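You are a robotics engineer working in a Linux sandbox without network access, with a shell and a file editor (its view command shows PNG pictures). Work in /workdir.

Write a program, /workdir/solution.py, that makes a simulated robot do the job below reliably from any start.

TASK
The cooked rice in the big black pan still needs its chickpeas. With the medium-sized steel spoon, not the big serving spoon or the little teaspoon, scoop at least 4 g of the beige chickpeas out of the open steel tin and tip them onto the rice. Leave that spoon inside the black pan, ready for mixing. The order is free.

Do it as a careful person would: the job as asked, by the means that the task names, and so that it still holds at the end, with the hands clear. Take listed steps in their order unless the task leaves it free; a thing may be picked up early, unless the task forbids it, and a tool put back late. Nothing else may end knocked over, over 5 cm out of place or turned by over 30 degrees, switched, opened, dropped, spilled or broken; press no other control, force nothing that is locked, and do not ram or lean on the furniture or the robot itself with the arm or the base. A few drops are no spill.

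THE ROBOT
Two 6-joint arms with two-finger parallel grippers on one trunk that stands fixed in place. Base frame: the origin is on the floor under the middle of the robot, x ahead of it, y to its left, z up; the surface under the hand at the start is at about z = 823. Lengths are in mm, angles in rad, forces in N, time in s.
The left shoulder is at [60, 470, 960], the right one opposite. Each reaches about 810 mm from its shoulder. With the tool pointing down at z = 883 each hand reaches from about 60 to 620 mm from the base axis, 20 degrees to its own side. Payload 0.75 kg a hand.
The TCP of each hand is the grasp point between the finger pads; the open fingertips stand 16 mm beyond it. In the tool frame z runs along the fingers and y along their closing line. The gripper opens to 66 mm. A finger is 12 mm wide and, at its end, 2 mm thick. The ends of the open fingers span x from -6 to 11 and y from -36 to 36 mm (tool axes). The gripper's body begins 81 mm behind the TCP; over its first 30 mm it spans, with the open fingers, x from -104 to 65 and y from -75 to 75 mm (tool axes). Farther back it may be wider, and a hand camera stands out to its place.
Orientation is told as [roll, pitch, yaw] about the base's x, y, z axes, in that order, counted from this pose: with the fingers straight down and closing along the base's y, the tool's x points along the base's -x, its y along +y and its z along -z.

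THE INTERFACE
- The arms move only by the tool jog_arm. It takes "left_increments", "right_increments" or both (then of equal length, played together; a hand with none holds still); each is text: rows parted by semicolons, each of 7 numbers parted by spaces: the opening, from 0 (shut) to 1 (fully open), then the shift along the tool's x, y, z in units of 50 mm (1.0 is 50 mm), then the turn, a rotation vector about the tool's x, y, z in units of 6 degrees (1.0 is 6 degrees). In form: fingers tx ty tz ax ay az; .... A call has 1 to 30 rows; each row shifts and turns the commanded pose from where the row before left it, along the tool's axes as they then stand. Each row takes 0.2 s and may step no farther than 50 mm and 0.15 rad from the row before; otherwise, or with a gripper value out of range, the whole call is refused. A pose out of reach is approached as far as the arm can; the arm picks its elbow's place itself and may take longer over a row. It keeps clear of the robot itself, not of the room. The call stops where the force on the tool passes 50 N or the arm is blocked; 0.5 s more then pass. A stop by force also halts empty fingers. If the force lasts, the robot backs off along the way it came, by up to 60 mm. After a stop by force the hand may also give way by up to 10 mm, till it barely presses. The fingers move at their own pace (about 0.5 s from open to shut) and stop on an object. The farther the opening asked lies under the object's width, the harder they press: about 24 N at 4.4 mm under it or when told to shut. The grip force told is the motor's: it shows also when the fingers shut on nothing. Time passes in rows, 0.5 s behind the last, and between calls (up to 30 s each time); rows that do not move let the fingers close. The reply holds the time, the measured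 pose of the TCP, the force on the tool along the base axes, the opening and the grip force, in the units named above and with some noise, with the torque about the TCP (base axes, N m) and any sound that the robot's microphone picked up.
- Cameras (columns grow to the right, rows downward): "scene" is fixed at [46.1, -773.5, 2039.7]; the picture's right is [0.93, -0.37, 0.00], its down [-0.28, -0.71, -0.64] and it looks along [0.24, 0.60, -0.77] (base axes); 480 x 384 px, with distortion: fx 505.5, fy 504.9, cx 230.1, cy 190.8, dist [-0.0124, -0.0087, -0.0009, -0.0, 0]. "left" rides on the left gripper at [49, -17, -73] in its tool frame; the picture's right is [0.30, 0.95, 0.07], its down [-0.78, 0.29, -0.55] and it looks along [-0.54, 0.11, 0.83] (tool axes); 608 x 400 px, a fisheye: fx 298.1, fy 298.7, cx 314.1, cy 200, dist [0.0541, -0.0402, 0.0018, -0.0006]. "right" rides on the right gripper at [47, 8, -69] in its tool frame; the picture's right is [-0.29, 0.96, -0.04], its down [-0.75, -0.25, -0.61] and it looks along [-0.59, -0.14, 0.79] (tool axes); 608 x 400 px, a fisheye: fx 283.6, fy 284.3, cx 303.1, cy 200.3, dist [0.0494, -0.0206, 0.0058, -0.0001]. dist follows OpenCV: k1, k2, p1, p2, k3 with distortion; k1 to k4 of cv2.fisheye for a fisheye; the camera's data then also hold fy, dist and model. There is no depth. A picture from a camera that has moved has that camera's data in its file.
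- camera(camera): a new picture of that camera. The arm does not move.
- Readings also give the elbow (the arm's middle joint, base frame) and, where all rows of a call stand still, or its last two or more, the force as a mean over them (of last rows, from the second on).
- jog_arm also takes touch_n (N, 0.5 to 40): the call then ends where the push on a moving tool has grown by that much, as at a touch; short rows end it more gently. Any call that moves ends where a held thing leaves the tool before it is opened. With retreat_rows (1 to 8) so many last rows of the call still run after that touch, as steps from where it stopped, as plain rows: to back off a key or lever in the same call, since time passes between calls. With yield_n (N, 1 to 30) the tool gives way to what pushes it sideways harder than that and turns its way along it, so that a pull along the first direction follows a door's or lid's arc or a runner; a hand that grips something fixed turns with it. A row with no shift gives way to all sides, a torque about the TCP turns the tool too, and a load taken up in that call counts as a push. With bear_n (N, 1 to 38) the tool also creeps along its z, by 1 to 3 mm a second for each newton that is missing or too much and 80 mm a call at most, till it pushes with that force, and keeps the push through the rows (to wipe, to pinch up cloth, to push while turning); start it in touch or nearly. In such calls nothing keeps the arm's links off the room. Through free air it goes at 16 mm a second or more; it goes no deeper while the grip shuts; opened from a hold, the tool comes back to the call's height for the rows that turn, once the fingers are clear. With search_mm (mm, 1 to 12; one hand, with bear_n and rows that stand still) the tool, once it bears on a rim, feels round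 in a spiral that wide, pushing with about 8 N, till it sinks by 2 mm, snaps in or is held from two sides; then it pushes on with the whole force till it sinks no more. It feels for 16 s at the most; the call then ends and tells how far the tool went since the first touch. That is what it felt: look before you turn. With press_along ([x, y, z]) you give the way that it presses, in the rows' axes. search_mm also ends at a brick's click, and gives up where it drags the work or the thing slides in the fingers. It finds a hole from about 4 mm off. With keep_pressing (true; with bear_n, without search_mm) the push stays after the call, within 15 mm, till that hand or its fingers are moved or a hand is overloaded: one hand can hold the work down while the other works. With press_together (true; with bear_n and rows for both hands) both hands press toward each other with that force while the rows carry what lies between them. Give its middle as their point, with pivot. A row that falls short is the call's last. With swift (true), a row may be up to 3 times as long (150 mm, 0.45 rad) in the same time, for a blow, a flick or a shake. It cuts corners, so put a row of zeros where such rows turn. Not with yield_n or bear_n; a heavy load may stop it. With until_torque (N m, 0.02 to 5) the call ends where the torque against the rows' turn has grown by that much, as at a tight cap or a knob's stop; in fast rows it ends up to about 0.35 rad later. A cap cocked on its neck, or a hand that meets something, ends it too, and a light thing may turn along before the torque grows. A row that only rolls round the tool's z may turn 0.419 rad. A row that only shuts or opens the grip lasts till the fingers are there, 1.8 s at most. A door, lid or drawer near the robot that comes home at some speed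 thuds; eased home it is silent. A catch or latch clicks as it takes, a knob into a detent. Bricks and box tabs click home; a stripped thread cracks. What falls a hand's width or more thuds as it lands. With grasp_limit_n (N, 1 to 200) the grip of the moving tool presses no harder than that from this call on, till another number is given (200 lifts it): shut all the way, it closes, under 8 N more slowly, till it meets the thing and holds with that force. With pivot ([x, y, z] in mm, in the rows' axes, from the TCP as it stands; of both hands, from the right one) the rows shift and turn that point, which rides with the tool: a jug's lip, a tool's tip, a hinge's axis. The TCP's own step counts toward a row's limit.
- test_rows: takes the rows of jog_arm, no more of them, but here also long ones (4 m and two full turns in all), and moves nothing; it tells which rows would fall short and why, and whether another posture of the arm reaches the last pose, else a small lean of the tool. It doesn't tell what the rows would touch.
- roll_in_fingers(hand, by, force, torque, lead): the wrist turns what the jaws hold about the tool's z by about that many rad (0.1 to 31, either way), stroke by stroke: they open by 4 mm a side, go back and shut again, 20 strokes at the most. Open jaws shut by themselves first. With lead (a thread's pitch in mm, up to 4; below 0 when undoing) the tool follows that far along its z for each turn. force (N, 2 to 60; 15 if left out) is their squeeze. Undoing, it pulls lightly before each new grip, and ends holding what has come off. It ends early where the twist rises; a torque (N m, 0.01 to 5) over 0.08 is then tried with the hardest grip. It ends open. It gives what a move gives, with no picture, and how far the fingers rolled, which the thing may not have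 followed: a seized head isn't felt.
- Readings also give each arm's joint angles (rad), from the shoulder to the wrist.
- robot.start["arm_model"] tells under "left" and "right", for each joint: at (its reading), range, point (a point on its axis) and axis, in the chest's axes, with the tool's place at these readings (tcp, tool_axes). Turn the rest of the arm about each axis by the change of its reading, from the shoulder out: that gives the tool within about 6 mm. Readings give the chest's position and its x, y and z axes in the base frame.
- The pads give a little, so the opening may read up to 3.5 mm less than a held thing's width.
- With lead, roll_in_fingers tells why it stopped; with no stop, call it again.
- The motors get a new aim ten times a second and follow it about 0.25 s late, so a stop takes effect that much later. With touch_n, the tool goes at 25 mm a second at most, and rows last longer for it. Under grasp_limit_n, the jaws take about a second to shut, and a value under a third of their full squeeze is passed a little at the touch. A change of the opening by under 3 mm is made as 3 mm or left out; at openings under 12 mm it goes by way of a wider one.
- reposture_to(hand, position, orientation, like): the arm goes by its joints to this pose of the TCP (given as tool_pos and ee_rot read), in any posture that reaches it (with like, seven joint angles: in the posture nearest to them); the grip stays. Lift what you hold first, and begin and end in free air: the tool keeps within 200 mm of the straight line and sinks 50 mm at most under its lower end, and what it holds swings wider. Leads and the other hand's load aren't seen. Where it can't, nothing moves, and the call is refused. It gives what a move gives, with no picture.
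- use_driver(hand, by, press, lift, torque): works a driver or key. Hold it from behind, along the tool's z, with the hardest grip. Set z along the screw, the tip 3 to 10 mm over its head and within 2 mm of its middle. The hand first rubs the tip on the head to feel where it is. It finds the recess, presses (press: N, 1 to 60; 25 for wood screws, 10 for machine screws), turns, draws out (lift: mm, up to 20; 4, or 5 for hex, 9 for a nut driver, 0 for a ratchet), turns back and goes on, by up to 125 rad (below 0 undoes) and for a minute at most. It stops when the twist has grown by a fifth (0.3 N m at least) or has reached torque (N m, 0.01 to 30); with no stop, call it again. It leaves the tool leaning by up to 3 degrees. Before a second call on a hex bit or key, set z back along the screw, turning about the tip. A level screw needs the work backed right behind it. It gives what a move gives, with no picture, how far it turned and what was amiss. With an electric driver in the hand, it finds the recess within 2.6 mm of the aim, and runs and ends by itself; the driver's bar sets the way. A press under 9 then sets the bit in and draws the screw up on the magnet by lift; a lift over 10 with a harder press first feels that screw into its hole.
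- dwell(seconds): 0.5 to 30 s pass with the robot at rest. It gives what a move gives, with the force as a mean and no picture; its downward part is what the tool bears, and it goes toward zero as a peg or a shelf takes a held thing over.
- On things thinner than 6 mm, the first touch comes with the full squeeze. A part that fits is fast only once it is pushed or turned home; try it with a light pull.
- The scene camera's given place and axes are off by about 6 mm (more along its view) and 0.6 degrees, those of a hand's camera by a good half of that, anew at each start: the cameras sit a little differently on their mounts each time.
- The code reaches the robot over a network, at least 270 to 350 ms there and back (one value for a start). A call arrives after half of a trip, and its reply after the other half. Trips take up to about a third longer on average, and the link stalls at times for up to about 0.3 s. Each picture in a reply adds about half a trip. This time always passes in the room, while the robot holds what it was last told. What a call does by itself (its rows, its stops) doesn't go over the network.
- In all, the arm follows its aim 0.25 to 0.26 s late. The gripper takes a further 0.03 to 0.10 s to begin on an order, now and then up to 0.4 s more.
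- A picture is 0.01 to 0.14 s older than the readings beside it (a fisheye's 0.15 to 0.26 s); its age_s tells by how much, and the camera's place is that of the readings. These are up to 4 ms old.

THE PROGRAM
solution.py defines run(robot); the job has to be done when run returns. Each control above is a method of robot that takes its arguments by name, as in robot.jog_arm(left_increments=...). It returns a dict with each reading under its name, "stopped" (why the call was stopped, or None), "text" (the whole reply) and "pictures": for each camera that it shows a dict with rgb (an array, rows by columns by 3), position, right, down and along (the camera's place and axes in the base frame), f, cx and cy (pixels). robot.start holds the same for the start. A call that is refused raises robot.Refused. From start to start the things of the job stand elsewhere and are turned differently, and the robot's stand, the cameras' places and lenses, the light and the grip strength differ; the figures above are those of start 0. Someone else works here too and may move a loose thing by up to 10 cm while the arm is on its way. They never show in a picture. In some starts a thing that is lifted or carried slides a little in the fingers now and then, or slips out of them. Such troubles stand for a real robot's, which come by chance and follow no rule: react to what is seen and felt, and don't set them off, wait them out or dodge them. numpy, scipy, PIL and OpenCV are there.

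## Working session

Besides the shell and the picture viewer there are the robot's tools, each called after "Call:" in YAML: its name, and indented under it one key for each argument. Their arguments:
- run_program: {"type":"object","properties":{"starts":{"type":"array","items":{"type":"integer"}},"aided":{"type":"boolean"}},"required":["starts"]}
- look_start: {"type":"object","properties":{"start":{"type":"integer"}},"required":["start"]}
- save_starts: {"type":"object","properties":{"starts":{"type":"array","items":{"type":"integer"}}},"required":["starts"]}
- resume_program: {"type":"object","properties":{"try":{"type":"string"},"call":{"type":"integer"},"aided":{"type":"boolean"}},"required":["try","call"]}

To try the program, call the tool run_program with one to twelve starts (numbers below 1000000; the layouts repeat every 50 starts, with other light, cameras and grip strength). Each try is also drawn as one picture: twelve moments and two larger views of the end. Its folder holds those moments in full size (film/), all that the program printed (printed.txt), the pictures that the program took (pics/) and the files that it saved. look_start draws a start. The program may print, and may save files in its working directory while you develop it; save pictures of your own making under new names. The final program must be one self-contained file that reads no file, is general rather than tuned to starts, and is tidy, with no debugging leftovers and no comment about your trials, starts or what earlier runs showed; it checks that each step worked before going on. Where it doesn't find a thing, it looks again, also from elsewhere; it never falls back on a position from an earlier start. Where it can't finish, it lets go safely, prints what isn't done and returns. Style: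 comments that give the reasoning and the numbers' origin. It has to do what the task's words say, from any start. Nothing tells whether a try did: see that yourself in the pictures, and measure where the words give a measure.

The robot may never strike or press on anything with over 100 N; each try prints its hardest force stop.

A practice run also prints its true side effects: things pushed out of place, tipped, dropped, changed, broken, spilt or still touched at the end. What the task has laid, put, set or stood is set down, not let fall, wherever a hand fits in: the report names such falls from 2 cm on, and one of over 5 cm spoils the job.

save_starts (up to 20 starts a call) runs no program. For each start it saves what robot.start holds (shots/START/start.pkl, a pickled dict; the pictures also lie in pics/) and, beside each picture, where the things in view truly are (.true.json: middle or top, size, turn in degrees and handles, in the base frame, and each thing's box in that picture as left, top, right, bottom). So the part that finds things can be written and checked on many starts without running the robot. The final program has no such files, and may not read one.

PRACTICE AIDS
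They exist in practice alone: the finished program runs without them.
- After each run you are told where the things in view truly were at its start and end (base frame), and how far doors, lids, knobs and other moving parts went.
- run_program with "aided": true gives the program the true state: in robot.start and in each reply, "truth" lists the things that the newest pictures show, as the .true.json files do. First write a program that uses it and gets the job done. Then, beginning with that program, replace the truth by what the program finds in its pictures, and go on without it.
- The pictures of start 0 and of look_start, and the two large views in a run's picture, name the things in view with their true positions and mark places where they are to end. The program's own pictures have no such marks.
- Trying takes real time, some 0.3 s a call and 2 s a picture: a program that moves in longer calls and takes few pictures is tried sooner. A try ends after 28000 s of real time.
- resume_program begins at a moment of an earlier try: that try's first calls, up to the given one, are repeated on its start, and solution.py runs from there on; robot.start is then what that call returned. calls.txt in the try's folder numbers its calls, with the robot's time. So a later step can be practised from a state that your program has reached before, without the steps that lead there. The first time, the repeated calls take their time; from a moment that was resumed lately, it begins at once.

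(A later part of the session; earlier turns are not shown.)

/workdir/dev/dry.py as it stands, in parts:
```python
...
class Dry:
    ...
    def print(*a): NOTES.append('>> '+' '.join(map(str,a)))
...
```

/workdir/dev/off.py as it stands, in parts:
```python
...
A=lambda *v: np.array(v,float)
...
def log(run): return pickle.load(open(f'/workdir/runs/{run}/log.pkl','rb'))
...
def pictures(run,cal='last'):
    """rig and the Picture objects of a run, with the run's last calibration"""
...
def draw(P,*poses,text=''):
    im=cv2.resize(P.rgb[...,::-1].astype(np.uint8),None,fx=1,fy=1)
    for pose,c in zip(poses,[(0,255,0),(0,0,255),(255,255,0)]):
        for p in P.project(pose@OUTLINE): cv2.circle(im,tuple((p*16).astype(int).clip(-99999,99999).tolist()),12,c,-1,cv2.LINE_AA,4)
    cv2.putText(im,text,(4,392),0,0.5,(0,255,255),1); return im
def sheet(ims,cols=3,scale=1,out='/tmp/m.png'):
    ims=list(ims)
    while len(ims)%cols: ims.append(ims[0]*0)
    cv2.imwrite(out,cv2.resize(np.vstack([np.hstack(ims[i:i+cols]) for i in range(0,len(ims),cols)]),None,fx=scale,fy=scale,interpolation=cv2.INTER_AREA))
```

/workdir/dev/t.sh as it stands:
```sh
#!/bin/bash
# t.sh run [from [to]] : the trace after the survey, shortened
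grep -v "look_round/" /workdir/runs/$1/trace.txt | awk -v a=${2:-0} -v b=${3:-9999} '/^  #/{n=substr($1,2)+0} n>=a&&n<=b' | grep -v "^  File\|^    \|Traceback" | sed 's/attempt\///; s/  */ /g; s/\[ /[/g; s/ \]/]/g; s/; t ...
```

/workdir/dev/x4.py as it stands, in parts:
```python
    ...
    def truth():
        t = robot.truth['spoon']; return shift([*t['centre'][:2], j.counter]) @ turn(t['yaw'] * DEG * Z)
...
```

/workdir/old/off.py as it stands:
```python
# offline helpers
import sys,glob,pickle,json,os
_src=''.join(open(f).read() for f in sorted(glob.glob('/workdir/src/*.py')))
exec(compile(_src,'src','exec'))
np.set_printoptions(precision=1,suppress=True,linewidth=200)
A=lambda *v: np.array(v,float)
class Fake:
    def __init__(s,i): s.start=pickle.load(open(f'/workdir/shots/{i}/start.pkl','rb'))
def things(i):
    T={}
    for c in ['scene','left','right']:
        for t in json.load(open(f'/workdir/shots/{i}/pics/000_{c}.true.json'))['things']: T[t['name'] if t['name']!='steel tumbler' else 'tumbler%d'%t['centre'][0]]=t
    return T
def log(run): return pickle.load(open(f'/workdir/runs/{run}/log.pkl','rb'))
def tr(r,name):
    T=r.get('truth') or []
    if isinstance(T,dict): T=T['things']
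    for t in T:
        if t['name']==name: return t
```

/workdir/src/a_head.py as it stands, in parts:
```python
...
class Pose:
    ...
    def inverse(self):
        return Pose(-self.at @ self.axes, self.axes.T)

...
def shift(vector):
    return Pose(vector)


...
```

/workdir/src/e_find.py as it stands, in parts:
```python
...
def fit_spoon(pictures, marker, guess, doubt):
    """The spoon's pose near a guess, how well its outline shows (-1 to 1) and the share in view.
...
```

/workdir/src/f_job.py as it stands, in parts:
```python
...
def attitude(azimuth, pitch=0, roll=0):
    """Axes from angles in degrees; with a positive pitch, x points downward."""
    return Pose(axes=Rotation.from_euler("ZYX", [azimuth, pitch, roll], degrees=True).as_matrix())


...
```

Call:
run_program:
  starts: [8,16,17,18,19,20,21,23,25,29,35,22]
  aided: true

```text
start 8: the program ran to its end; ended at 339 s after 140 calls; force stops 0; side effects: none; picture: runs/033_start8/film.png
truly, at the start (base frame, mm): spoon middle [323.0, -325.0, 831.0], turned 113.0 degrees; chickpea tin middle [321.0, -157.0, 872.0], turned 132.0 degrees; black cooking pan middle [443.0, 102.0, 878.0], turned 180.0 degrees; steel tumbler middle [472.0, -212.0, 868.0], turned -146.0 degrees; steel tumbler middle [542.0, -286.0, 868.0], turned -137.0 degrees
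truly, at the end (base frame, mm): spoon middle [441.0, 105.0, 869.0], turned 45.0 degrees; chickpea tin middle [319.0, -154.0, 872.0], turned 133.0 degrees; black cooking pan middle [443.0, 102.0, 878.0], turned 180.0 degrees; chickpea tin lid middle [615.0, 349.0, 830.0], turned -46.0 degrees; steel rice spoon middle [460.0, -519.0, 834.0], turned -79.0 degrees; steel tumbler middle [472.0, -212.0, 868.0], turned -146.0 degrees; teaspoon middle [553.0, -450.0, 827.0], turned -94.0 degrees; steel tumbler middle [542.0, -286.0, 868.0], turned -137.0 degrees; rice cooker heat dial middle [766.0, 66.0, 874.0], turned to 210.0 degrees (shut 210.0, open 0.0)
truly, parts that move: rice cooker heat dial turns from 210 (shut) to 0 (open) degrees: 210 at the start, 210 to 210 on the way, 210 at the end; top left drawer unit drawer slides from 0 (shut) to 475 (open) mm: 0 at the start, 0 to 0 on the way, 0 at the end; large burner knob turns from 0 (shut) to 180 (open) degrees: 0 at the start, 0 to 0 on the way, 0 at the end; left pot cupboard door turns from 0 (shut) to 108 (open) degrees: 0 at the start, 0 to 0 on the way, 0 at the end; blender speed dial turns from 0 (shut) to 120 (open) degrees: 0 at the start, 0 to 0 on the way, 0 at the end
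Trouble: the spoon is no longer where it was.
About 6.8 g of chickpeas are on the rice.
The spoon lies in the pan.

start 16: the program ran to its end; ended at 286 s after 106 calls; force stops 0; side effects: none; picture: runs/033_start16/film.png
truly, at the start (base frame, mm): spoon middle [441.0, -276.0, 829.0], turned 106.0 degrees; chickpea tin middle [354.0, -110.0, 870.0], turned -97.0 degrees; black cooking pan middle [469.0, 169.0, 876.0], turned 78.0 degrees; steel tumbler middle [606.0, -222.0, 866.0], turned -121.0 degrees; steel tumbler middle [648.0, -102.0, 866.0], turned -135.0 degrees
truly, at the end (base frame, mm): spoon middle [466.0, 173.0, 870.0], turned 70.0 degrees; chickpea tin middle [354.0, -110.0, 870.0], turned -97.0 degrees; black cooking pan middle [469.0, 169.0, 876.0], turned 78.0 degrees; chickpea tin lid middle [510.0, 500.0, 828.0], turned -129.0 degrees; top left drawer unit drawer middle [497.0, 280.0, 691.0], slid to 0.0 (shut 0.0, open 475.0); steel rice spoon middle [553.0, -454.0, 832.0], turned -93.0 degrees; rice cooker heat dial middle [776.0, 198.0, 872.0], turned to 210.0 degrees (shut 210.0, open 0.0)
truly, parts that move: rice cooker heat dial turns from 210 (shut) to 0 (open) degrees: 210 at the start, 210 to 210 on the way, 210 at the end; top left drawer unit drawer slides from 0 (shut) to 475 (open) mm: 0 at the start, 0 to 0 on the way, 0 at the end; left pot cupboard door turns from 0 (shut) to 108 (open) degrees: 0 at the start, 0 to 0 on the way, 0 at the end; blender speed dial turns from 0 (shut) to 120 (open) degrees: 0 at the start, 0 to 0 on the way, 0 at the end
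About 7.9 g of chickpeas are on the rice.
The spoon lies in the pan.

start 17: the program ran to its end; ended at 271 s after 107 calls; force stops 0; side effects: none; picture: runs/033_start17/film.png
truly, at the start (base frame, mm): spoon middle [421.0, -159.0, 831.0], turned 155.0 degrees; chickpea tin middle [445.0, 16.0, 872.0], turned -12.0 degrees; black cooking pan middle [410.0, 295.0, 879.0], turned -63.0 degrees; steel tumbler middle [619.0, -127.0, 868.0], turned -67.0 degrees
truly, at the end (base frame, mm): spoon middle [409.0, 297.0, 873.0], turned 56.0 degrees; chickpea tin middle [445.0, 16.0, 872.0], turned -12.0 degrees; black cooking pan middle [410.0, 295.0, 879.0], turned -63.0 degrees; top left drawer unit drawer middle [522.0, 373.0, 693.0], slid to 0.0 (shut 0.0, open 475.0); tea pan middle [509.0, -710.0, 871.0], turned -83.0 degrees; sponge middle [321.0, 727.0, 838.0]
truly, parts that move: left pot cupboard door turns from 0 (shut) to 108 (open) degrees: 0 at the start, 0 to 0 on the way, 0 at the end; top left drawer unit drawer slides from 0 (shut) to 475 (open) mm: 0 at the start, 0 to 0 on the way, 0 at the end; rice cooker heat dial turns from 210 (shut) to 0 (open) degrees: 210 at the start, 210 to 210 on the way, 210 at the end; blender speed dial turns from 0 (shut) to 120 (open) degrees: 0 at the start, 0 to 0 on the way, 0 at the end
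About 8.9 g of chickpeas are on the rice.
The spoon lies in the pan.

start 18: the program ran to its end; ended at 275 s after 109 calls; force stops 0; side effects: none; picture: runs/033_start18/film.png
truly, at the start (base frame, mm): spoon middle [530.0, -241.0, 829.0], turned 9.0 degrees; chickpea tin middle [464.0, -52.0, 870.0], turned -119.0 degrees; black cooking pan middle [581.0, 274.0, 877.0], turned -79.0 degrees; tea pan middle [572.0, -733.0, 869.0], turned -86.0 degrees
truly, at the end (base frame, mm): spoon middle [579.0, 273.0, 870.0], turned 67.0 degrees; chickpea tin middle [464.0, -52.0, 870.0], turned -120.0 degrees; black cooking pan middle [581.0, 274.0, 877.0], turned -79.0 degrees; top left drawer unit drawer middle [648.0, 347.0, 691.0], slid to 0.0 (shut 0.0, open 475.0); chickpea tin lid middle [755.0, 555.0, 828.0], turned -95.0 degrees; steel tumbler middle [722.0, -26.0, 866.0], turned -145.0 degrees
truly, parts that move: large burner knob turns from 0 (shut) to 180 (open) degrees: 0 at the start, 0 to 0 on the way, 0 at the end; left pot cupboard door turns from 0 (shut) to 108 (open) degrees: 0 at the start, 0 to 0 on the way, 0 at the end; rice cooker heat dial turns from 210 (shut) to 0 (open) degrees: 210 at the start, 210 to 210 on the way, 210 at the end; top left drawer unit drawer slides from 0 (shut) to 475 (open) mm: 0 at the start, 0 to 0 on the way, 0 at the end
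About 6.6 g of chickpeas are on the rice.
The spoon lies in the pan.

start 19: the program ran to its end; ended at 569 s after 275 calls; force stops 0; side effects: none; picture: runs/033_start19/film.png
truly, at the start (base frame, mm): spoon middle [402.0, -342.0, 821.0], turned 145.0 degrees; chickpea tin middle [331.0, -107.0, 863.0], turned -19.0 degrees; black cooking pan middle [462.0, 198.0, 869.0], turned -100.0 degrees; steel tumbler middle [546.0, -180.0, 859.0], turned -67.0 degrees; steel tumbler middle [602.0, -264.0, 859.0], turned -118.0 degrees
truly, at the end (base frame, mm): spoon middle [471.0, -313.0, 822.0], turned 149.0 degrees; chickpea tin middle [331.0, -107.0, 863.0], turned -19.0 degrees; black cooking pan middle [462.0, 198.0, 869.0], turned -100.0 degrees; sponge middle [416.0, 623.0, 829.0]; tea pan middle [374.0, -827.0, 862.0], turned -92.0 degrees
truly, parts that move: top left drawer unit drawer slides from 0 (shut) to 475 (open) mm: 0 at the start, 0 to 0 on the way, 0 at the end; rice cooker heat dial turns from 210 (shut) to 0 (open) degrees: 210 at the start, 210 to 210 on the way, 210 at the end; large burner knob turns from 0 (shut) to 180 (open) degrees: 0 at the start, 0 to 0 on the way, 0 at the end
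Trouble: the spoon is no longer where it was.
Trouble: the spoon is no longer where it was.
Trouble: the spoon is no longer where it was.
Trouble: the spoon is no longer where it was.
Trouble: the spoon is no longer where it was.
Trouble: the spoon is no longer where it was.
Trouble: the spoon is no longer where it was.
Trouble: the spoon is no longer where it was.
Not done: 4 g of chickpeas have not been seen on the rice.
Not done: the spoon has not been laid in the pan.

start 20: the program ran to its end; ended at 275 s after 104 calls; force stops 0; side effects: none; picture: runs/033_start20/film.png
truly, at the start (base frame, mm): spoon middle [375.0, -301.0, 830.0], turned -172.0 degrees; chickpea tin middle [349.0, -163.0, 871.0], turned -144.0 degrees; black cooking pan middle [389.0, 107.0, 878.0], turned -161.0 degrees; steel tumbler middle [560.0, -68.0, 867.0], turned -58.0 degrees; steel tumbler middle [644.0, -149.0, 867.0], turned -141.0 degrees
truly, at the end (base frame, mm): spoon middle [391.0, 107.0, 871.0], turned 41.0 degrees; chickpea tin middle [349.0, -163.0, 871.0], turned -144.0 degrees; black cooking pan middle [389.0, 107.0, 878.0], turned -161.0 degrees; steel tumbler middle [560.0, -68.0, 867.0], turned -58.0 degrees; top left drawer unit drawer middle [494.0, 284.0, 692.0], slid to 0.0 (shut 0.0, open 475.0); tea pan middle [427.0, -797.0, 871.0], turned -86.0 degrees; steel rice spoon middle [555.0, -506.0, 833.0], turned -74.0 degrees
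truly, parts that move: rice cooker heat dial turns from 210 (shut) to 0 (open) degrees: 210 at the start, 210 to 210 on the way, 210 at the end; top left drawer unit drawer slides from 0 (shut) to 475 (open) mm: 0 at the start, 0 to 0 on the way, 0 at the end; left pot cupboard door turns from 0 (shut) to 108 (open) degrees: 0 at the start, 0 to 0 on the way, 0 at the end; blender speed dial turns from 0 (shut) to 120 (open) degrees: 0 at the start, 0 to 0 on the way, 0 at the end
About 8.9 g of chickpeas are on the rice.
The spoon lies in the pan.

start 21: the program ran to its end; ended at 335 s after 138 calls; force stops 0; side effects: none; picture: runs/033_start21/film.png
truly, at the start (base frame, mm): spoon middle [303.0, -296.0, 837.0], turned -11.0 degrees; chickpea tin middle [393.0, -191.0, 879.0], turned -97.0 degrees; black cooking pan middle [487.0, 95.0, 885.0], turned 88.0 degrees; steel tumbler middle [604.0, -178.0, 875.0], turned -66.0 degrees; steel tumbler middle [620.0, -301.0, 875.0], turned -130.0 degrees
truly, at the end (base frame, mm): spoon middle [470.0, 106.0, 881.0], turned 62.0 degrees; chickpea tin middle [394.0, -192.0, 879.0], turned -97.0 degrees; black cooking pan middle [487.0, 95.0, 885.0], turned 88.0 degrees; top left drawer unit drawer middle [540.0, 193.0, 700.0], slid to 0.0 (shut 0.0, open 475.0); chickpea tin lid middle [647.0, 387.0, 837.0], turned -94.0 degrees; steel tumbler middle [604.0, -178.0, 875.0], turned -66.0 degrees; steel rice spoon middle [529.0, -579.0, 840.0], turned -78.0 degrees; rice cooker heat dial middle [801.0, 65.0, 881.0], turned to 210.0 degrees (shut 210.0, open 0.0); tea pan middle [322.0, -868.0, 878.0], turned -94.0 degrees
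truly, parts that move: rice cooker heat dial turns from 210 (shut) to 0 (open) degrees: 210 at the start, 210 to 210 on the way, 210 at the end; top left drawer unit drawer slides from 0 (shut) to 475 (open) mm: 0 at the start, 0 to 0 on the way, 0 at the end; left pot cupboard door turns from 0 (shut) to 108 (open) degrees: 0 at the start, 0 to 0 on the way, 0 at the end
Trouble: the right arm stopped: stopped in row 8 (right hand): the held thing left the tool; the commanded pose is now the measured one.
About 8.4 g of chickpeas are on the rice.
The spoon lies in the pan.

start 23: the program ran to its end; ended at 455 s after 169 calls; force stops 0; side effects: none; picture: runs/033_start23/film.png
truly, at the start (base frame, mm): spoon middle [453.0, -209.0, 832.0], turned -143.0 degrees; chickpea tin middle [456.0, -71.0, 873.0], turned 101.0 degrees; black cooking pan middle [609.0, 252.0, 880.0], turned -90.0 degrees
truly, at the end (base frame, mm): spoon middle [591.0, 264.0, 872.0], turned 36.0 degrees; chickpea tin middle [442.0, -53.0, 873.0], turned 106.0 degrees; black cooking pan middle [609.0, 252.0, 880.0], turned -90.0 degrees; top left drawer unit drawer middle [641.0, 306.0, 694.0], slid to 0.0 (shut 0.0, open 475.0); chickpea tin lid middle [754.0, 497.0, 831.0], turned -96.0 degrees; tea pan middle [389.0, -747.0, 872.0], turned -96.0 degrees; steel rice spoon middle [544.0, -443.0, 835.0], turned -68.0 degrees; rice cooker heat dial middle [898.0, 170.0, 875.0], turned to 210.0 degrees (shut 210.0, open 0.0); steel tumbler middle [694.0, -72.0, 869.0], turned -61.0 degrees
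truly, parts that move: left pot cupboard door turns from 0 (shut) to 108 (open) degrees: 0 at the start, 0 to 0 on the way, 0 at the end; large burner knob turns from 0 (shut) to 180 (open) degrees: 0 at the start, 0 to 0 on the way, 0 at the end; top left drawer unit drawer slides from 0 (shut) to 475 (open) mm: 0 at the start, 0 to 0 on the way, 0 at the end; rice cooker heat dial turns from 210 (shut) to 0 (open) degrees: 210 at the start, 210 to 210 on the way, 210 at the end
About 8.7 g of chickpeas are on the rice.
Trouble: the left fingers shut on nothing.
The spoon lies in the pan.

start 25: the program ran to its end; ended at 276 s after 102 calls; force stops 0; side effects: none; picture: runs/033_start25/film.png
truly, at the start (base frame, mm): spoon middle [392.0, -296.0, 835.0], turned -3.0 degrees; chickpea tin middle [431.0, -86.0, 876.0], turned -176.0 degrees; black cooking pan middle [460.0, 177.0, 883.0], turned 175.0 degrees; steel tumbler middle [543.0, -60.0, 872.0], turned -144.0 degrees; steel tumbler middle [627.0, -191.0, 872.0], turned -76.0 degrees
truly, at the end (base frame, mm): spoon middle [462.0, 177.0, 874.0], turned 60.0 degrees; chickpea tin middle [431.0, -86.0, 876.0], turned -176.0 degrees; black cooking pan middle [460.0, 177.0, 883.0], turned 175.0 degrees; top left drawer unit drawer middle [481.0, 289.0, 697.0], slid to 0.0 (shut 0.0, open 475.0); steel tumbler middle [543.0, -60.0, 872.0], turned -144.0 degrees; chickpea tin lid middle [617.0, 461.0, 834.0], turned -74.0 degrees; rice cooker heat dial middle [758.0, 200.0, 878.0], turned to 210.0 degrees (shut 210.0, open 0.0); tea pan middle [418.0, -792.0, 876.0], turned -86.0 degrees; steel rice spoon middle [557.0, -419.0, 838.0], turned -75.0 degrees
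truly, parts that move: rice cooker heat dial turns from 210 (shut) to 0 (open) degrees: 210 at the start, 210 to 210 on the way, 210 at the end; top left drawer unit drawer slides from 0 (shut) to 475 (open) mm: 0 at the start, 0 to 0 on the way, 0 at the end; large burner knob turns from 0 (shut) to 180 (open) degrees: 0 at the start, 0 to 0 on the way, 0 at the end; left pot cupboard door turns from 0 (shut) to 108 (open) degrees: 0 at the start, 0 to 0 on the way, 0 at the end; blender speed dial turns from 0 (shut) to 120 (open) degrees: 0 at the start, 0 to 0 on the way, 0 at the end
About 9.1 g of chickpeas are on the rice.
The spoon lies in the pan.

start 29: the program ran to its end; ended at 330 s after 134 calls; force stops 0; side effects: none; picture: runs/033_start29/film.png
truly, at the start (base frame, mm): spoon middle [395.0, -329.0, 822.0], turned -130.0 degrees; chickpea tin middle [393.0, -173.0, 863.0], turned -165.0 degrees; black cooking pan middle [529.0, 92.0, 869.0], turned -170.0 degrees; steel tumbler middle [611.0, -289.0, 859.0], turned -121.0 degrees
truly, at the end (base frame, mm): spoon middle [495.0, 116.0, 861.0], turned 7.0 degrees; chickpea tin middle [393.0, -173.0, 863.0], turned -165.0 degrees; black cooking pan middle [529.0, 92.0, 869.0], turned -170.0 degrees; top left drawer unit drawer middle [567.0, 205.0, 684.0], slid to 0.0 (shut 0.0, open 475.0); steel rice spoon middle [511.0, -545.0, 825.0], turned -111.0 degrees; chickpea tin lid middle [696.0, 418.0, 821.0], turned -73.0 degrees; steel tumbler middle [659.0, -168.0, 859.0], turned -119.0 degrees; rice cooker heat dial middle [831.0, 83.0, 865.0], turned to 210.0 degrees (shut 210.0, open 0.0)
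truly, parts that move: top left drawer unit drawer slides from 0 (shut) to 475 (open) mm: 0 at the start, 0 to 0 on the way, 0 at the end; rice cooker heat dial turns from 210 (shut) to 0 (open) degrees: 210 at the start, 210 to 210 on the way, 210 at the end; large burner knob turns from 0 (shut) to 180 (open) degrees: 0 at the start, 0 to 0 on the way, 0 at the end; left pot cupboard door turns from 0 (shut) to 108 (open) degrees: 0 at the start, 0 to 0 on the way, 0 at the end; blender speed dial turns from 0 (shut) to 120 (open) degrees: 0 at the start, 0 to 0 on the way, 0 at the end
Trouble: the spoon is no longer where it was.
About 9.6 g of chickpeas are on the rice.
The spoon lies in the pan.

start 35: the program ran to its end; ended at 270 s after 102 calls; force stops 0; side effects: none; picture: runs/033_start35/film.png
truly, at the start (base frame, mm): spoon middle [387.0, -311.0, 828.0], turned 166.0 degrees; chickpea tin middle [399.0, -181.0, 869.0], turned -138.0 degrees; black cooking pan middle [550.0, 153.0, 876.0], turned 94.0 degrees; steel tumbler middle [586.0, -166.0, 865.0], turned -106.0 degrees; steel tumbler middle [635.0, -302.0, 865.0], turned -90.0 degrees
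truly, at the end (base frame, mm): spoon middle [510.0, 179.0, 868.0], turned 67.0 degrees; chickpea tin middle [398.0, -181.0, 869.0], turned -138.0 degrees; black cooking pan middle [550.0, 153.0, 876.0], turned 94.0 degrees; chickpea tin lid middle [682.0, 385.0, 827.0], turned -117.0 degrees; top left drawer unit drawer middle [552.0, 199.0, 690.0], slid to 0.0 (shut 0.0, open 475.0); rice cooker heat dial middle [818.0, 81.0, 871.0], turned to 210.0 degrees (shut 210.0, open 0.0); blender speed dial middle [842.0, 360.0, 904.0], turned to 0.0 degrees (shut 0.0, open 120.0); steel tumbler middle [586.0, -166.0, 865.0], turned -106.0 degrees; sponge middle [407.0, 580.0, 836.0]; steel rice spoon middle [546.0, -538.0, 831.0], turned -70.0 degrees
truly, parts that move: rice cooker heat dial turns from 210 (shut) to 0 (open) degrees: 210 at the start, 210 to 210 on the way, 210 at the end; top left drawer unit drawer slides from 0 (shut) to 475 (open) mm: 0 at the start, 0 to 0 on the way, 0 at the end; left pot cupboard door turns from 0 (shut) to 108 (open) degrees: 0 at the start, 0 to 0 on the way, 0 at the end; blender speed dial turns from 0 (shut) to 120 (open) degrees: 0 at the start, 0 to 0 on the way, 0 at the end
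About 10.7 g of chickpeas are on the rice.
The spoon lies in the pan.

start 22: the program ran to its end; ended at 601 s after 245 calls; force stops 0; side effects: none; picture: runs/033_start22/film.png
truly, at the start (base frame, mm): spoon middle [401.0, -286.0, 832.0], turned 6.0 degrees; chickpea tin middle [478.0, -131.0, 873.0], turned 173.0 degrees; black cooking pan middle [504.0, 122.0, 879.0], turned 117.0 degrees; steel tumbler middle [606.0, -155.0, 869.0], turned -59.0 degrees; steel tumbler middle [599.0, -262.0, 869.0], turned -60.0 degrees
truly, at the end (base frame, mm): spoon middle [489.0, 133.0, 876.0], turned 61.0 degrees; chickpea tin middle [478.0, -131.0, 873.0], turned 173.0 degrees; black cooking pan middle [504.0, 122.0, 879.0], turned 117.0 degrees; top left drawer unit drawer middle [535.0, 229.0, 694.0], slid to 0.0 (shut 0.0, open 475.0); rice cooker heat dial middle [806.0, 123.0, 875.0], turned to 210.0 degrees (shut 210.0, open 0.0); steel tumbler middle [606.0, -155.0, 869.0], turned -59.0 degrees; chickpea tin lid middle [656.0, 483.0, 831.0], turned -60.0 degrees
truly, parts that move: rice cooker heat dial turns from 210 (shut) to 0 (open) degrees: 210 at the start, 210 to 210 on the way, 210 at the end; top left drawer unit drawer slides from 0 (shut) to 475 (open) mm: 0 at the start, 0 to 0 on the way, 0 at the end; large burner knob turns from 0 (shut) to 180 (open) degrees: 0 at the start, 0 to 0 on the way, 0 at the end; blender speed dial turns from 0 (shut) to 120 (open) degrees: 0 at the start, 0 to 0 on the way, 0 at the end
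Trouble: the spoon is no longer where it was.
Trouble: the spoon is no longer where it was.
Trouble: the spoon is no longer where it was.
Trouble: the spoon is no longer where it was.
Trouble: the right fingers shut on nothing.
About 13.4 g of chickpeas are on the rice.
The spoon lies in the pan.
```

```bash
cd /workdir && for r in 19 22; do echo == $r; dev/t.sh 033_start$r | grep "^spot\|^hold\|^close\|>>\|^review" | cut -c1-140 | sed 's/array//g' | head -32; done; echo; dev/t.sh 033_start22 150 190 | grep -v "park\|^counter" | cut -c1-170
```

```text
== 19
spot (([405.8, -341.1, 815.3]), ([145.3, 1.2, -0.])) 0.87 1.0 [0.5, 0.5]
hold right [0. 0. 180.]
close [0. -1.3 0.] [0. -0. -2.] 0.14 0.88
>> Trouble: the spoon is no longer where it was.
spot (([475. , -311.4, 816.1]), ([150.9, 2. , 0.])) 0.72 1.0 [0.5, 0.5]
hold right [0. 0. 180.]
close [1.4 -0.5 0.] [-0. 0. -0.5] 0.83 0.87
close [-1.2 -0.7 -0.] [0. -0. 1.4] 0.44 0.87
>> Trouble: the spoon is no longer where it was.
spot (([475.6, -311.4, 816.2]), ([150.3, 2.1, 0.])) 0.7 1.0 [0.53, 0.53]
hold right [0. 0. 180.]
close [2.1 -0.4 0.] [-0. 0. 0.4] 0.82 0.87
close [0.3 2.2 -0.] [0. -0. 2.9] 0.49 0.87
close [-0.7 -3.2 0.] [0. 0. -3.1] 0.33 0.87
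>> Trouble: the spoon is no longer where it was.
spot (([474.2, -312.7, 816.3]), ([151.8, 2.2, -0.1])) 0.71 1.0 [0.53, 0.53]
hold right [0. 0. 180.]
close [1. -2.6 -0.] [-0. -0. -0.7] 0.85 0.87
close [0.1 1.9 0.] [0. 0. 2.4] 0.49 0.87
close [-2. -1.3 0.] [0. -0. -0.6] 0.4 0.87
>> Trouble: the spoon is no longer where it was.
spot (([475.3, -311.6, 816.]), ([150.9, 1.9, 0.])) 0.73 1.0 [0.51, 0.52]
hold right [0. 0. 180.]
close [1.7 -1.1 0.] [0. -0. 0.] 0.84 0.87
close [-0.1 0.1 -0.] [-0. 0. 0.7] 0.46 0.87
>> Trouble: the spoon is no longer where it was.
spot (([475.9, -312.3, 815.9]), ([151. , 1.8, 0.])) 0.74 1.0 [0.54, 0.54]
hold right [0. 0. 180.]
close [2.9 -1.2 0.] [-0. 0. -0.2] 0.83 0.87
close [-3. -0.1 -0.] [-0. 0. 1.2] 0.42 0.87
>> Trouble: the spoon is no longer where it was.
spot (([475.1, -312.1, 816.3]), ([150.9, 2.2, 0.])) 0.8 1.0 [0.52, 0.52]
== 22
spot (([397.5, -286.1, 823.2]), ([6. , 0.2, 0.])) 0.79 1.0 [0.48, 0.48]
hold right [0. 0. 180.]
close [4.8 4.6 0.] [-0. -0. 0.4] 0.24 1.0
>> Trouble: the spoon is no longer where it was.
spot (([366.3, -377.8, 823.]), ([9.1, -0. , -0.])) 0.86 1.0 [0.48, 0.48]
hold right [0. 0. 180.]
close [-1.5 -1.3 0.] [0. 0. -0.7] 0.42 1.0
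>> Trouble: the spoon is no longer where it was.
spot (([365.6, -378.1, 823.2]), ([8.8, 0.2, -0.])) 0.86 1.0 [0.51, 0.51]
hold right [0. 0. 180.]
close [-0.7 -1.5 -0.] [-0. 0. -0.3] 0.43 1.0
>> Trouble: the spoon is no longer where it was.
spot (([365.7, -377.8, 823.3]), ([8.9, 0.2, 0.])) 0.87 1.0 [0.51, 0.52]
hold right [0. 0. 180.]
close [-1.7 -1.3 0.] [-0. -0. -1.7] 0.6 1.0
close [2. 3.9 0.] [-0. 0. -2.9] 0.37 0.94
>> Trouble: the spoon is no longer where it was.
spot (([365.5, -378.1, 822.8]), ([9.1, -0.2, 0.])) 0.85 1.0 [0.49, 0.49]
hold right [0. 0. 180.]
close [-0. -1.1 -0.] [-0. 0. -0.9] 0.53 1.0
close [1.6 1.5 0.] [-0. -0. -1.5] 0.66 0.93
>> Trouble: the right fingers shut on nothing.
spot (([365.3, -374.5, 823.4]), ([18.6, 0.4, 0.])) 0.85 1.0 [0.52, 0.52]
hold right [0. 0. 0.]
close [0.3 0.1 0.] [-0. 0. 0.7] 0.84 0.69
close [-0.9 0.1 0.] [0. -0. 0.6] 0.8 0.64
review [3.3 1.8 0.] [0. 0. -0.9] 0.75 0.79
>> About 13.4 g of chickpeas are on the rice.
review [6.5 -12.8 -0.] [0. 0. -5.2] 0.47 1.0
spot (([484.7, 132.4, 869.6]), ([59.4, 2.5, -0.])) 0.75 1.0 [0.35, 0.5]
>> The spoon lies in the pan.

 #169 t408 R fetch_spoon/pick_up/swing p[383.9 -378.5 972.1] err[0.2 -3.3 -1.4] op66.0/66.0 F[-2 1 6]
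 #170 t410 R fetch_spoon/pick_up/move p[383.9 -375.4 893.] err[-0.1 -0.2 -0.5] op66.0/40.0 F[2 0 7] | c[-18.4 -1.2 60.9] h[-44.9 -0.4 60.7] y10 t17
 #171 cam right fetch_spoon/pick_up/look
close [-0. -1.1 -0.] [-0. 0. -0.9] 0.53 1.0
 #172 t413 R fetch_spoon/pick_up/move p[384.1 -377.4 843.] err[-0.3 -0.9 -0.6] op66.0/28.0 F[1 2 7] | c[-17.9 -2.9 10.9] h[-44.4 -1.5 10.7] y10 t17
 #173 cam right fetch_spoon/pick_up/look
close [1.6 1.5 0.] [-0. -0. -1.5] 0.66 0.93
 #174 t415 R pick_up/shut_on_spoon/grip p[384.1 -377.4 843.] op66.0/0.0 F[2 0 5] | c[-18.5 -6. 2.9] h[-44.9 -4.6 4.8] y12 t89
>> Trouble: the right fingers shut on nothing.
 #175 t416 L free_hands/grip p[230.3 467.8 1119.2] op66.0/0.0 F[10 -1 8]
 #176 t419 L free_hands/move p[231.2 467. 1198.6] err[0.7 -1.4 -0.6] op66.0/0.0 F[-7 -1 -15]
 #178 t423 R free_hands/grip p[383.7 -377.5 843.] op66.0/28.0 F[-3 0 -1] | c[-18. -7. 10.9] h[-43.8 -2.5 10.8] y20 t17
 #179 t426 R free_hands/move p[383.4 -378.8 921.5] err[-0.3 -1.1 -1.5] op66.0/28.0 F[2 2 -10] | c[-17.2 -6.4 89.4] h[-43.2 -0.7 89.2] y20 t17
spot (array([365.3, -374.5, 823.4]), array([18.6, 0.4, 0.])) 0.85 1.0 [0.52, 0.52]
hold right [0. 0. 0.]
```

```bash
cd /workdir && cat > dev/close.py <<'E'
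# close.py: close looks before the pick, against the truth
exec(open('/workdir/dev/off.py').read())
def cases(runs):
  for run in runs:
    rig,Ps=pictures(run); L=log(run)
    for P in Ps:
        if 'pick_up/look' not in P.tag: continue
        e=[e for e in L if e['n']<P.n and 'state' in e][-1]; d=A(*e['state']['job']['dev_shift'][1]); t=P.truth['spoon']
        yield run,P,shift(d+t['centre']-9*Z)@attitude(t['yaw']),t
if __name__=='__main__':
    ims=[]
    for run,P,T,t in cases(sys.argv[2:]):
        F,c,sh=fit_spoon([P],brightness,T,(3,3,0,0,0,1.5))
        if c<float(sys.argv[1]): print(run,P.n,t['tilt'],round(c,2),round(sh,2),(T.inverse@F).at); ims.append(draw(P,T,text=f'{run} #{P.n} {c:.2f}')[:,100:510])
    sheet(ims[::max(1,len(ims)//6)][:6],3)
E
python dev/close.py 0.55 033_start19 033_start22
```

```text
033_start19 53 17 0.41 0.35 [ 10.  -17.7   0. ]
033_start19 115 14 0.36 0.87 [-1.1  0.2  0. ]
033_start19 117 14 0.42 0.85 [-12.2  -1.6   0. ]
033_start19 146 14 0.41 0.87 [-2.6  1.2  0. ]
033_start19 151 14 0.38 0.87 [-3.4  0.8  0. ]
033_start19 184 14 0.37 0.87 [-0.9  0.8  0. ]
033_start19 211 14 0.32 0.87 [3.2 1.2 0. ]
033_start19 240 14 0.4 0.87 [1.6 1.6 0. ]
033_start19 269 14 0.41 0.87 [3.9 1.4 0. ]
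```

View /tmp/m.png

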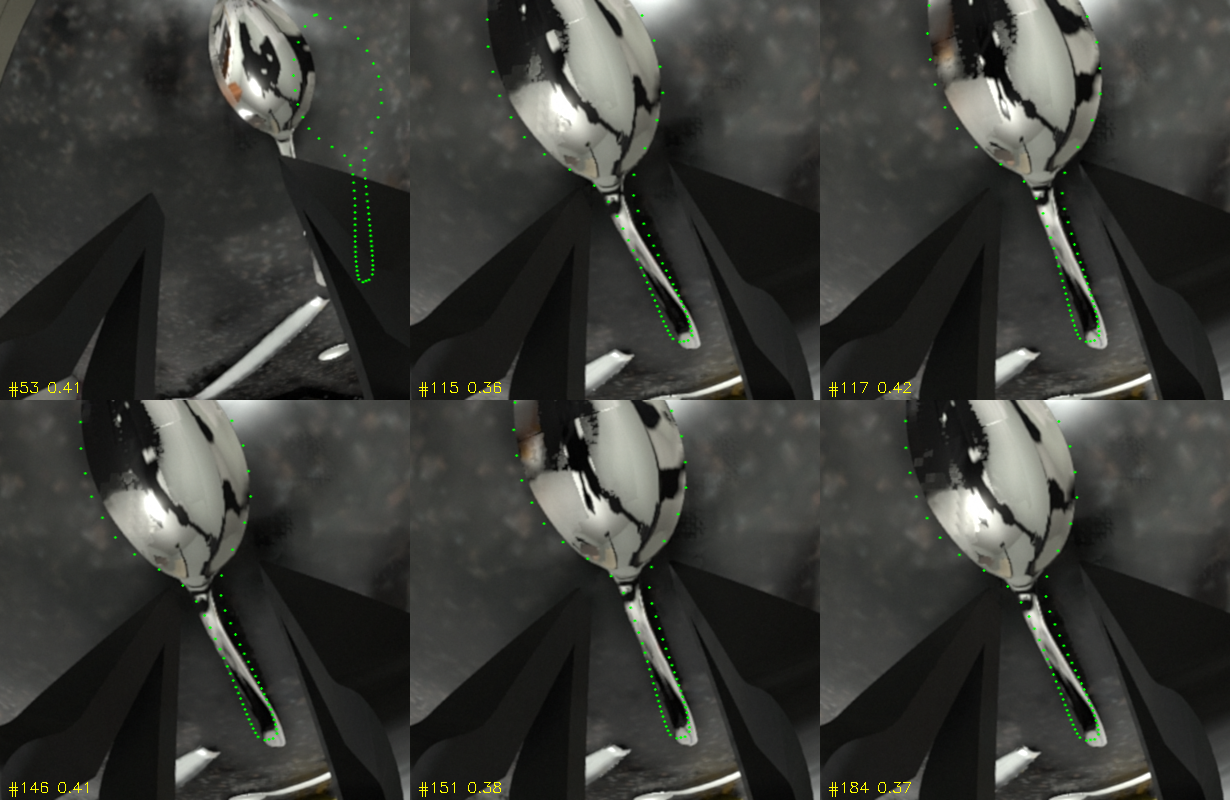

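```bash
cd /workdir && for r in $(ls runs | grep "^03[013]"); do echo -n "${r:9} "; grep "^close\|no longer\|pick_up/shut_on\|pick_up/move" runs/$r/trace.txt | awk '/^close/{printf "%s ", $(NF-1)} /no longer/{printf "X | "} /pick_up\/move/{t=$NF; if(s){printf "lift %s ", $NF; s=0}} /shut_on/{s=1; match($0,/op[^ ]*/); printf "[%s->%s %s] ", t, $NF, substr($0,RSTART,RLENGTH)}'; echo; done; dev/t.sh 033_start21 50 62 | cut -c1-170; dev/t.sh 033_start23 76 125 | grep -v "park\|^way" | cut -c1-170
```

```text
2 0.9 0.85 0.66 [t0->t1 op66.0/4.6] lift t4 
3 0.25 X | 0.82 0.61 0.67 [t14->t13 op66.0/5.1] lift t14 
11 0.89 0.86 [t0->t6 op66.0/3.6] lift t6 
12 0.84 0.93 [t0->t6 op66.0/3.9] lift t6 
13 0.85 0.56 [t0->t4 op66.0/3.4] lift t4 
14 0.99 0.97 [t0->t4 op65.9/4.0] lift t4 
15 0.92 0.96 [t0->t4 op66.0/3.6] lift t4 
4 0.15 X | 0.91 0.87 [t0->t7 op66.0/3.5] lift t7 
5 0.51 0.6 [t0->t7 op66.1/4.2] lift t7 
6 0.83 0.74 [t0->t5 op65.9/5.2] lift t5 
8 0.9 0.84 [t0->t2 op66.0/3.6] lift t2 
9 0.15 X | 0.82 0.79 [t17->t15 op66.0/4.3] lift t15 
16 0.95 0.94 [t0->t2 op66.0/4.0] lift t1 
17 0.86 0.9 0.86 [t0->t2 op65.9/4.2] lift t2 
18 0.86 0.88 [t0->t2 op66.0/5.0] lift t1 
19 0.14 X | 0.83 0.44 X | 0.82 0.49 0.33 X | 0.85 0.49 0.4 X | 0.84 0.46 X | 0.83 0.42 X | 0.83 0.47 X | 0.82 0.45 X | 
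20 0.89 0.88 [t0->t3 op66.0/4.2] lift t4 
21 0.85 0.8 0.91 [t5->t9 op66.0/6.3] lift one 0.88 0.97 [t5->t9 op66.0/4.0] lift t9 
22 0.24 X | 0.42 X | 0.43 X | 0.6 0.37 X | 0.53 0.66 [t17->t89 op66.0/0.0] lift t17 0.84 0.8 [t17->t11 op66.0/4.0] lift t12 
23 0.77 0.89 0.87 [t0->t1 op65.9/5.2] lift t1 0.93 0.97 [t4->t7 op65.9/4.3] lift t7 
25 0.98 0.95 [t0->t3 op66.1/3.6] lift t15 
29 0.14 X | 0.71 0.68 0.6 [t0->t4 op65.9/4.3] lift t4 
35 0.85 0.94 [t0->t8 op66.0/4.1] lift t9 
8 0.83 X | 0.89 0.93 [t0->t1 op66.0/3.8] lift t1 
 #51 t129 R fetch_spoon/pick_up/swing p[298.1 -297. 975.8] err[-0.5 -1.8 -0.7] op66.0/66.0 F[0 0 5]
 #52 t132 R fetch_spoon/pick_up/move p[313.2 -299.8 897.8] err[0. -1.8 -0.] op66.0/39.9 F[1 2 7] | c[-20.7 -1.7 58.] h[-46.9 -1.6 54.] y-11 t5
 #53 cam right fetch_spoon/pick_up/look
close [0. -1.3 0.] [0. -0. 0.5] 0.85 0.91
 #54 t134 R fetch_spoon/pick_up/move p[321.3 -302.2 849.1] err[-0.7 -1.3 0.4] op66.0/28.1 F[1 2 8] | c[-20. -2.4 8.6] h[-46.2 -2.5 4.8] y-11 t5
 #55 cam right fetch_spoon/pick_up/look
close [2.6 -0.7 -0.] [0. 0. 0.] 0.8 0.89
 #56 t136 R fetch_spoon/pick_up/move p[325. -301.9 849.4] err[0.5 0.2 0.7] op66.0/28.1 F[-5 -2 3] | c[-23.5 -1.5 8.1] h[-49.7 -1.6 4.2] y-11 t5
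 #57 cam right fetch_spoon/pick_up/look
close [-2.9 1.1 0.] [-0. -0. 0.] 0.91 0.9
 #58 t138 R pick_up/shut_on_spoon/grip p[325.6 -301.7 849.5] op66.0/6.3 F[-5 -3 3] | c[-23.2 -1.4 8.3] h[-49.4 -1.7 4.2] y-11 t9
 #59 t141 R fetch_spoon/pick_up/move p[308.7 -298.6 930.2] err[10.5 -2.6 -46.2] op66.0/0.0 F[5 2 3] | c[-33.4 -4.3 89.5] h[-59.6 -3.5 86.4] y-10 t5 STOP stopped in row 8 
>> Trouble: the right arm stopped: stopped in row 8 (right hand): the held thing left the tool
 #61 t143 L free_hands/grip p[226.8 470.3 1118.8] op66.0/0.0 F[4 -1 4]
 #62 t146 L free_hands/move p[228.3 472.5 1197.9] err[-0.4 1.1 -0.9] op66.0/0.0 F[-7 0 -15]
 #76 t201 R scoop/swing p[358.4 -104.4 1087.1] err[0.1 -0.9 0.2] op65.9/1.5 F[0 4 -5] | c[5.1 4.1 65.1] h[3.8 0.1 38.5] y13 t56
 #77 t203 R scoop/move p[379.7 -97.1 1077.8] err[0.2 -1.4 -0.1] op65.9/1.4 F[-8 -14 -8] | c[4.3 4.6 65.2] h[3.3 0.8 38.9] y13 t65
 #78 cam right scoop/look
tin seen [0. 1.5 0.]
 #79 t206 R scoop/move p[402.9 -89.9 1023.] err[1.3 -3.7 10.2] op65.9/1.5 F[7 10 6] | c[4.3 4. 65.8] h[3.6 0.3 39.1] y14 t76
 #80 cam right scoop/look
tin again [array([-1.5, 0. , 0.])]
 #81 t213 R scoop/move p[377.4 -96.6 957.5] err[0.4 -1. 0.9] op65.9/1.5 F[8 12 -4] | c[2.8 4.2 64.4] h[2.3 0.4 38.5] y18 t45
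 #82 t218 R scoop/move p[331. -110.5 934.2] err[0.3 1.9 2.8] op65.9/1.4 F[-1 -8 8] | c[3. 3.8 64.4] h[1.9 -0.3 38.5] y19 t3
 #83 t221 R scoop/move p[312.1 -119.9 996.2] err[0.5 -0.5 -0.3] op65.9/1.5 F[3 10 -13] | c[2.7 3.8 64.8] h[2.4 -0.9 38.7] y19 t2
 #84 t226 R pour/move p[438.6 96.6 1031.1] err[1.7 -0.9 1.7] op65.9/1.5 F[-9 -17 2] | c[2.7 4.1 65.1] h[2.6 -0.7 39.1] y37 t2
 #85 cam left pour/look
pan seen [0. 2. 0.]
 #86 t230 R pour/move p[455.2 112.6 977.3] err[0.7 -0.2 1.2] op65.9/1.4 F[-10 -20 1] | c[5.9 3.5 67.6] h[5.2 -0. 41.1] y34 t36
 #87 t237 R pour/move p[458.7 114.9 1000.7] err[20. 14.5 -45.4] op65.9/1.3 F[11 25 -2] | c[25.7 1.4 67.2] h[19. -2.1 41.7] y19 t37
 #88 t239 R pour/move p[438.2 100.2 1046.7] err[-0.5 -0.2 0.6] op65.9/1.3 F[11 24 0] | c[24.9 3. 67.9] h[19. -0.4 43.1] y20 t34
 #89 cam left look
>> About 8.7 g of chickpeas are on the rice.
meeting [-120. -90. 0.] [70. 35. -0.] 355
 #90 t243 R pass_to_left/offer/swing p[472. 117.6 1023.2] err[1.7 -2.8 1.2] op65.9/1.3 F[-18 -18 -2] | c[25.7 1.6 66.7] h[18.5 -1.6 41.8] y52 t34
 #91 t247 L pass_to_left/take_over/swing p[525.4 253.9 1035.8] err[0.1 -0.3 0.2] op44.0/1.3 F[-19 4 -5] | c[-45.5 21.7 85.8] h[-71.1 15.9 86.6] y52 t34
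 #92 cam left take_over/review_hold/look
review [-34.7 27.4 0.] [0. -0. -9.9] 0.44 1.0
 #93 t251 L pass_to_left/take_over/move p[454.6 146.1 1032.6] err[3.3 4.5 1.5] op44.0/1.3 F[6 1 10] | c[67.5 43.2 20.2] h[41.5 41.2 19.4] y52 t35
 #94 t253 L pass_to_left/take_over/move p[454.4 146.1 1032.2] err[3.1 4.4 1.] op44.1/1.3 F[-9 12 0] | c[68. 43.4 20.1] h[41.5 40.5 19.5] y52 t35
 #95 t254 L pass_to_left/take_over/move p[455.4 145.2 1028.9] err[4.2 3.5 -2.2] op44.2/1.3 F[13 5 10] | c[67.5 43.7 20.1] h[41.6 40.6 20.4] y52 t35
 #96 t255 L pass_to_left/take_over/move p[454.4 146. 1027.6] err[3.1 4.3 -3.5] op44.2/1.3 F[-10 18 -4] | c[67. 43. 19.7] h[40.3 41.3 19.4] y52 t35
 #97 t256 L pass_to_left/take_over/move p[454.5 146. 1028.6] err[3.2 4.4 -2.5] op44.1/1.3 F[-8 21 -6] | c[67.5 43.1 20.3] h[41.5 40.9 19.5] y52 t35
 #98 t258 L take_over/shut_on_spoon/grip p[457.1 145.7 1030.4] op0.0/1.3 F[-2 17 -3] | c[67.9 18.2 20.] h[42.9 17.2 19.9] y54 t35
>> Trouble: the left fingers shut on nothing.
 #99 t259 L free_hands/grip p[454.7 145.1 1030.] op28.4/1.3 F[0 16 -3] | c[69. 35.8 20.6] h[43. 33.9 19.8] y53 t35
 #100 t262 L free_hands/move p[471.7 188.7 1096.4] err[-0.3 0. 0.2] op28.0/1.3 F[-20 9 -11] | c[68.3 35.4 101.3] h[42.3 33.6 100.6] y52 t35
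rest (35, 0) -120 0
 #102 t273 R free_hands/set_down/swing p[530.6 -2.2 1021.5] err[0.5 -1.5 -0.4] op28.0/1.3 F[21 15 -2] | c[23.7 2. 67.8] h[18. -0.9 42.4] y99 t125
 #103 t279 R free_hands/set_down/swing p[550. -142.6 984.5] err[0.3 -1.6 1.5] op28.0/1.3 F[20 7 -4] | c[23.9 1.9 68.3] h[17.2 -1.1 43.] y92 t115
 #104 t285 R free_hands/set_down/swing p[504.8 -282.4 910.6] err[-1. -0.9 -0.7] op28.0/1.3 F[-9 1 3] | c[22.5 2.2 68.2] h[16.3 -0.6 43.] y93 t34
 #105 t288 R free_hands/set_down/move p[492.8 -231.4 891.8] err[2.9 0.3 5.6] op28.0/2.1 F[4 -2 8] | c[23.1 -4.3 68.7] h[16.9 -4.9 42.6] y91 t27
 #106 t290 R free_hands/set_down/move p[489.2 -220.9 887.5] err[2.7 0.6 7.5] op28.0/2.5 F[-1 -2 6] | c[23.4 -5. 68.6] h[17.4 -4.9 42.9] y91 t25
 #107 t291 R set_down/let_go/grip p[486.8 -220.2 881.3] op28.0/28.6 F[4 -1 5] | c[25.6 -2.3 66.6] h[18.2 1.7 40.7] y90 t18
 #108 t294 R set_down/let_go/move p[508.7 -289.7 916.8] err[0.6 -0.5 1.2] op28.0/28.6 F[6 -1 -8] | c[30.2 39.8 112.9] h[27.2 51.1 89.3] y99 t4
counter 822 tin [445. -52. 922.] rice [610. 254. 864.] 42.0 [array([694., -70., 914.]), array([670., -196., 914.])]
spot (array([510.9, -200. , 822.9]), array([98.5, 0.8, 0.])) 0.86 1.0 [0.48, 0.49]
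hold right [0. 0. 180.]
```

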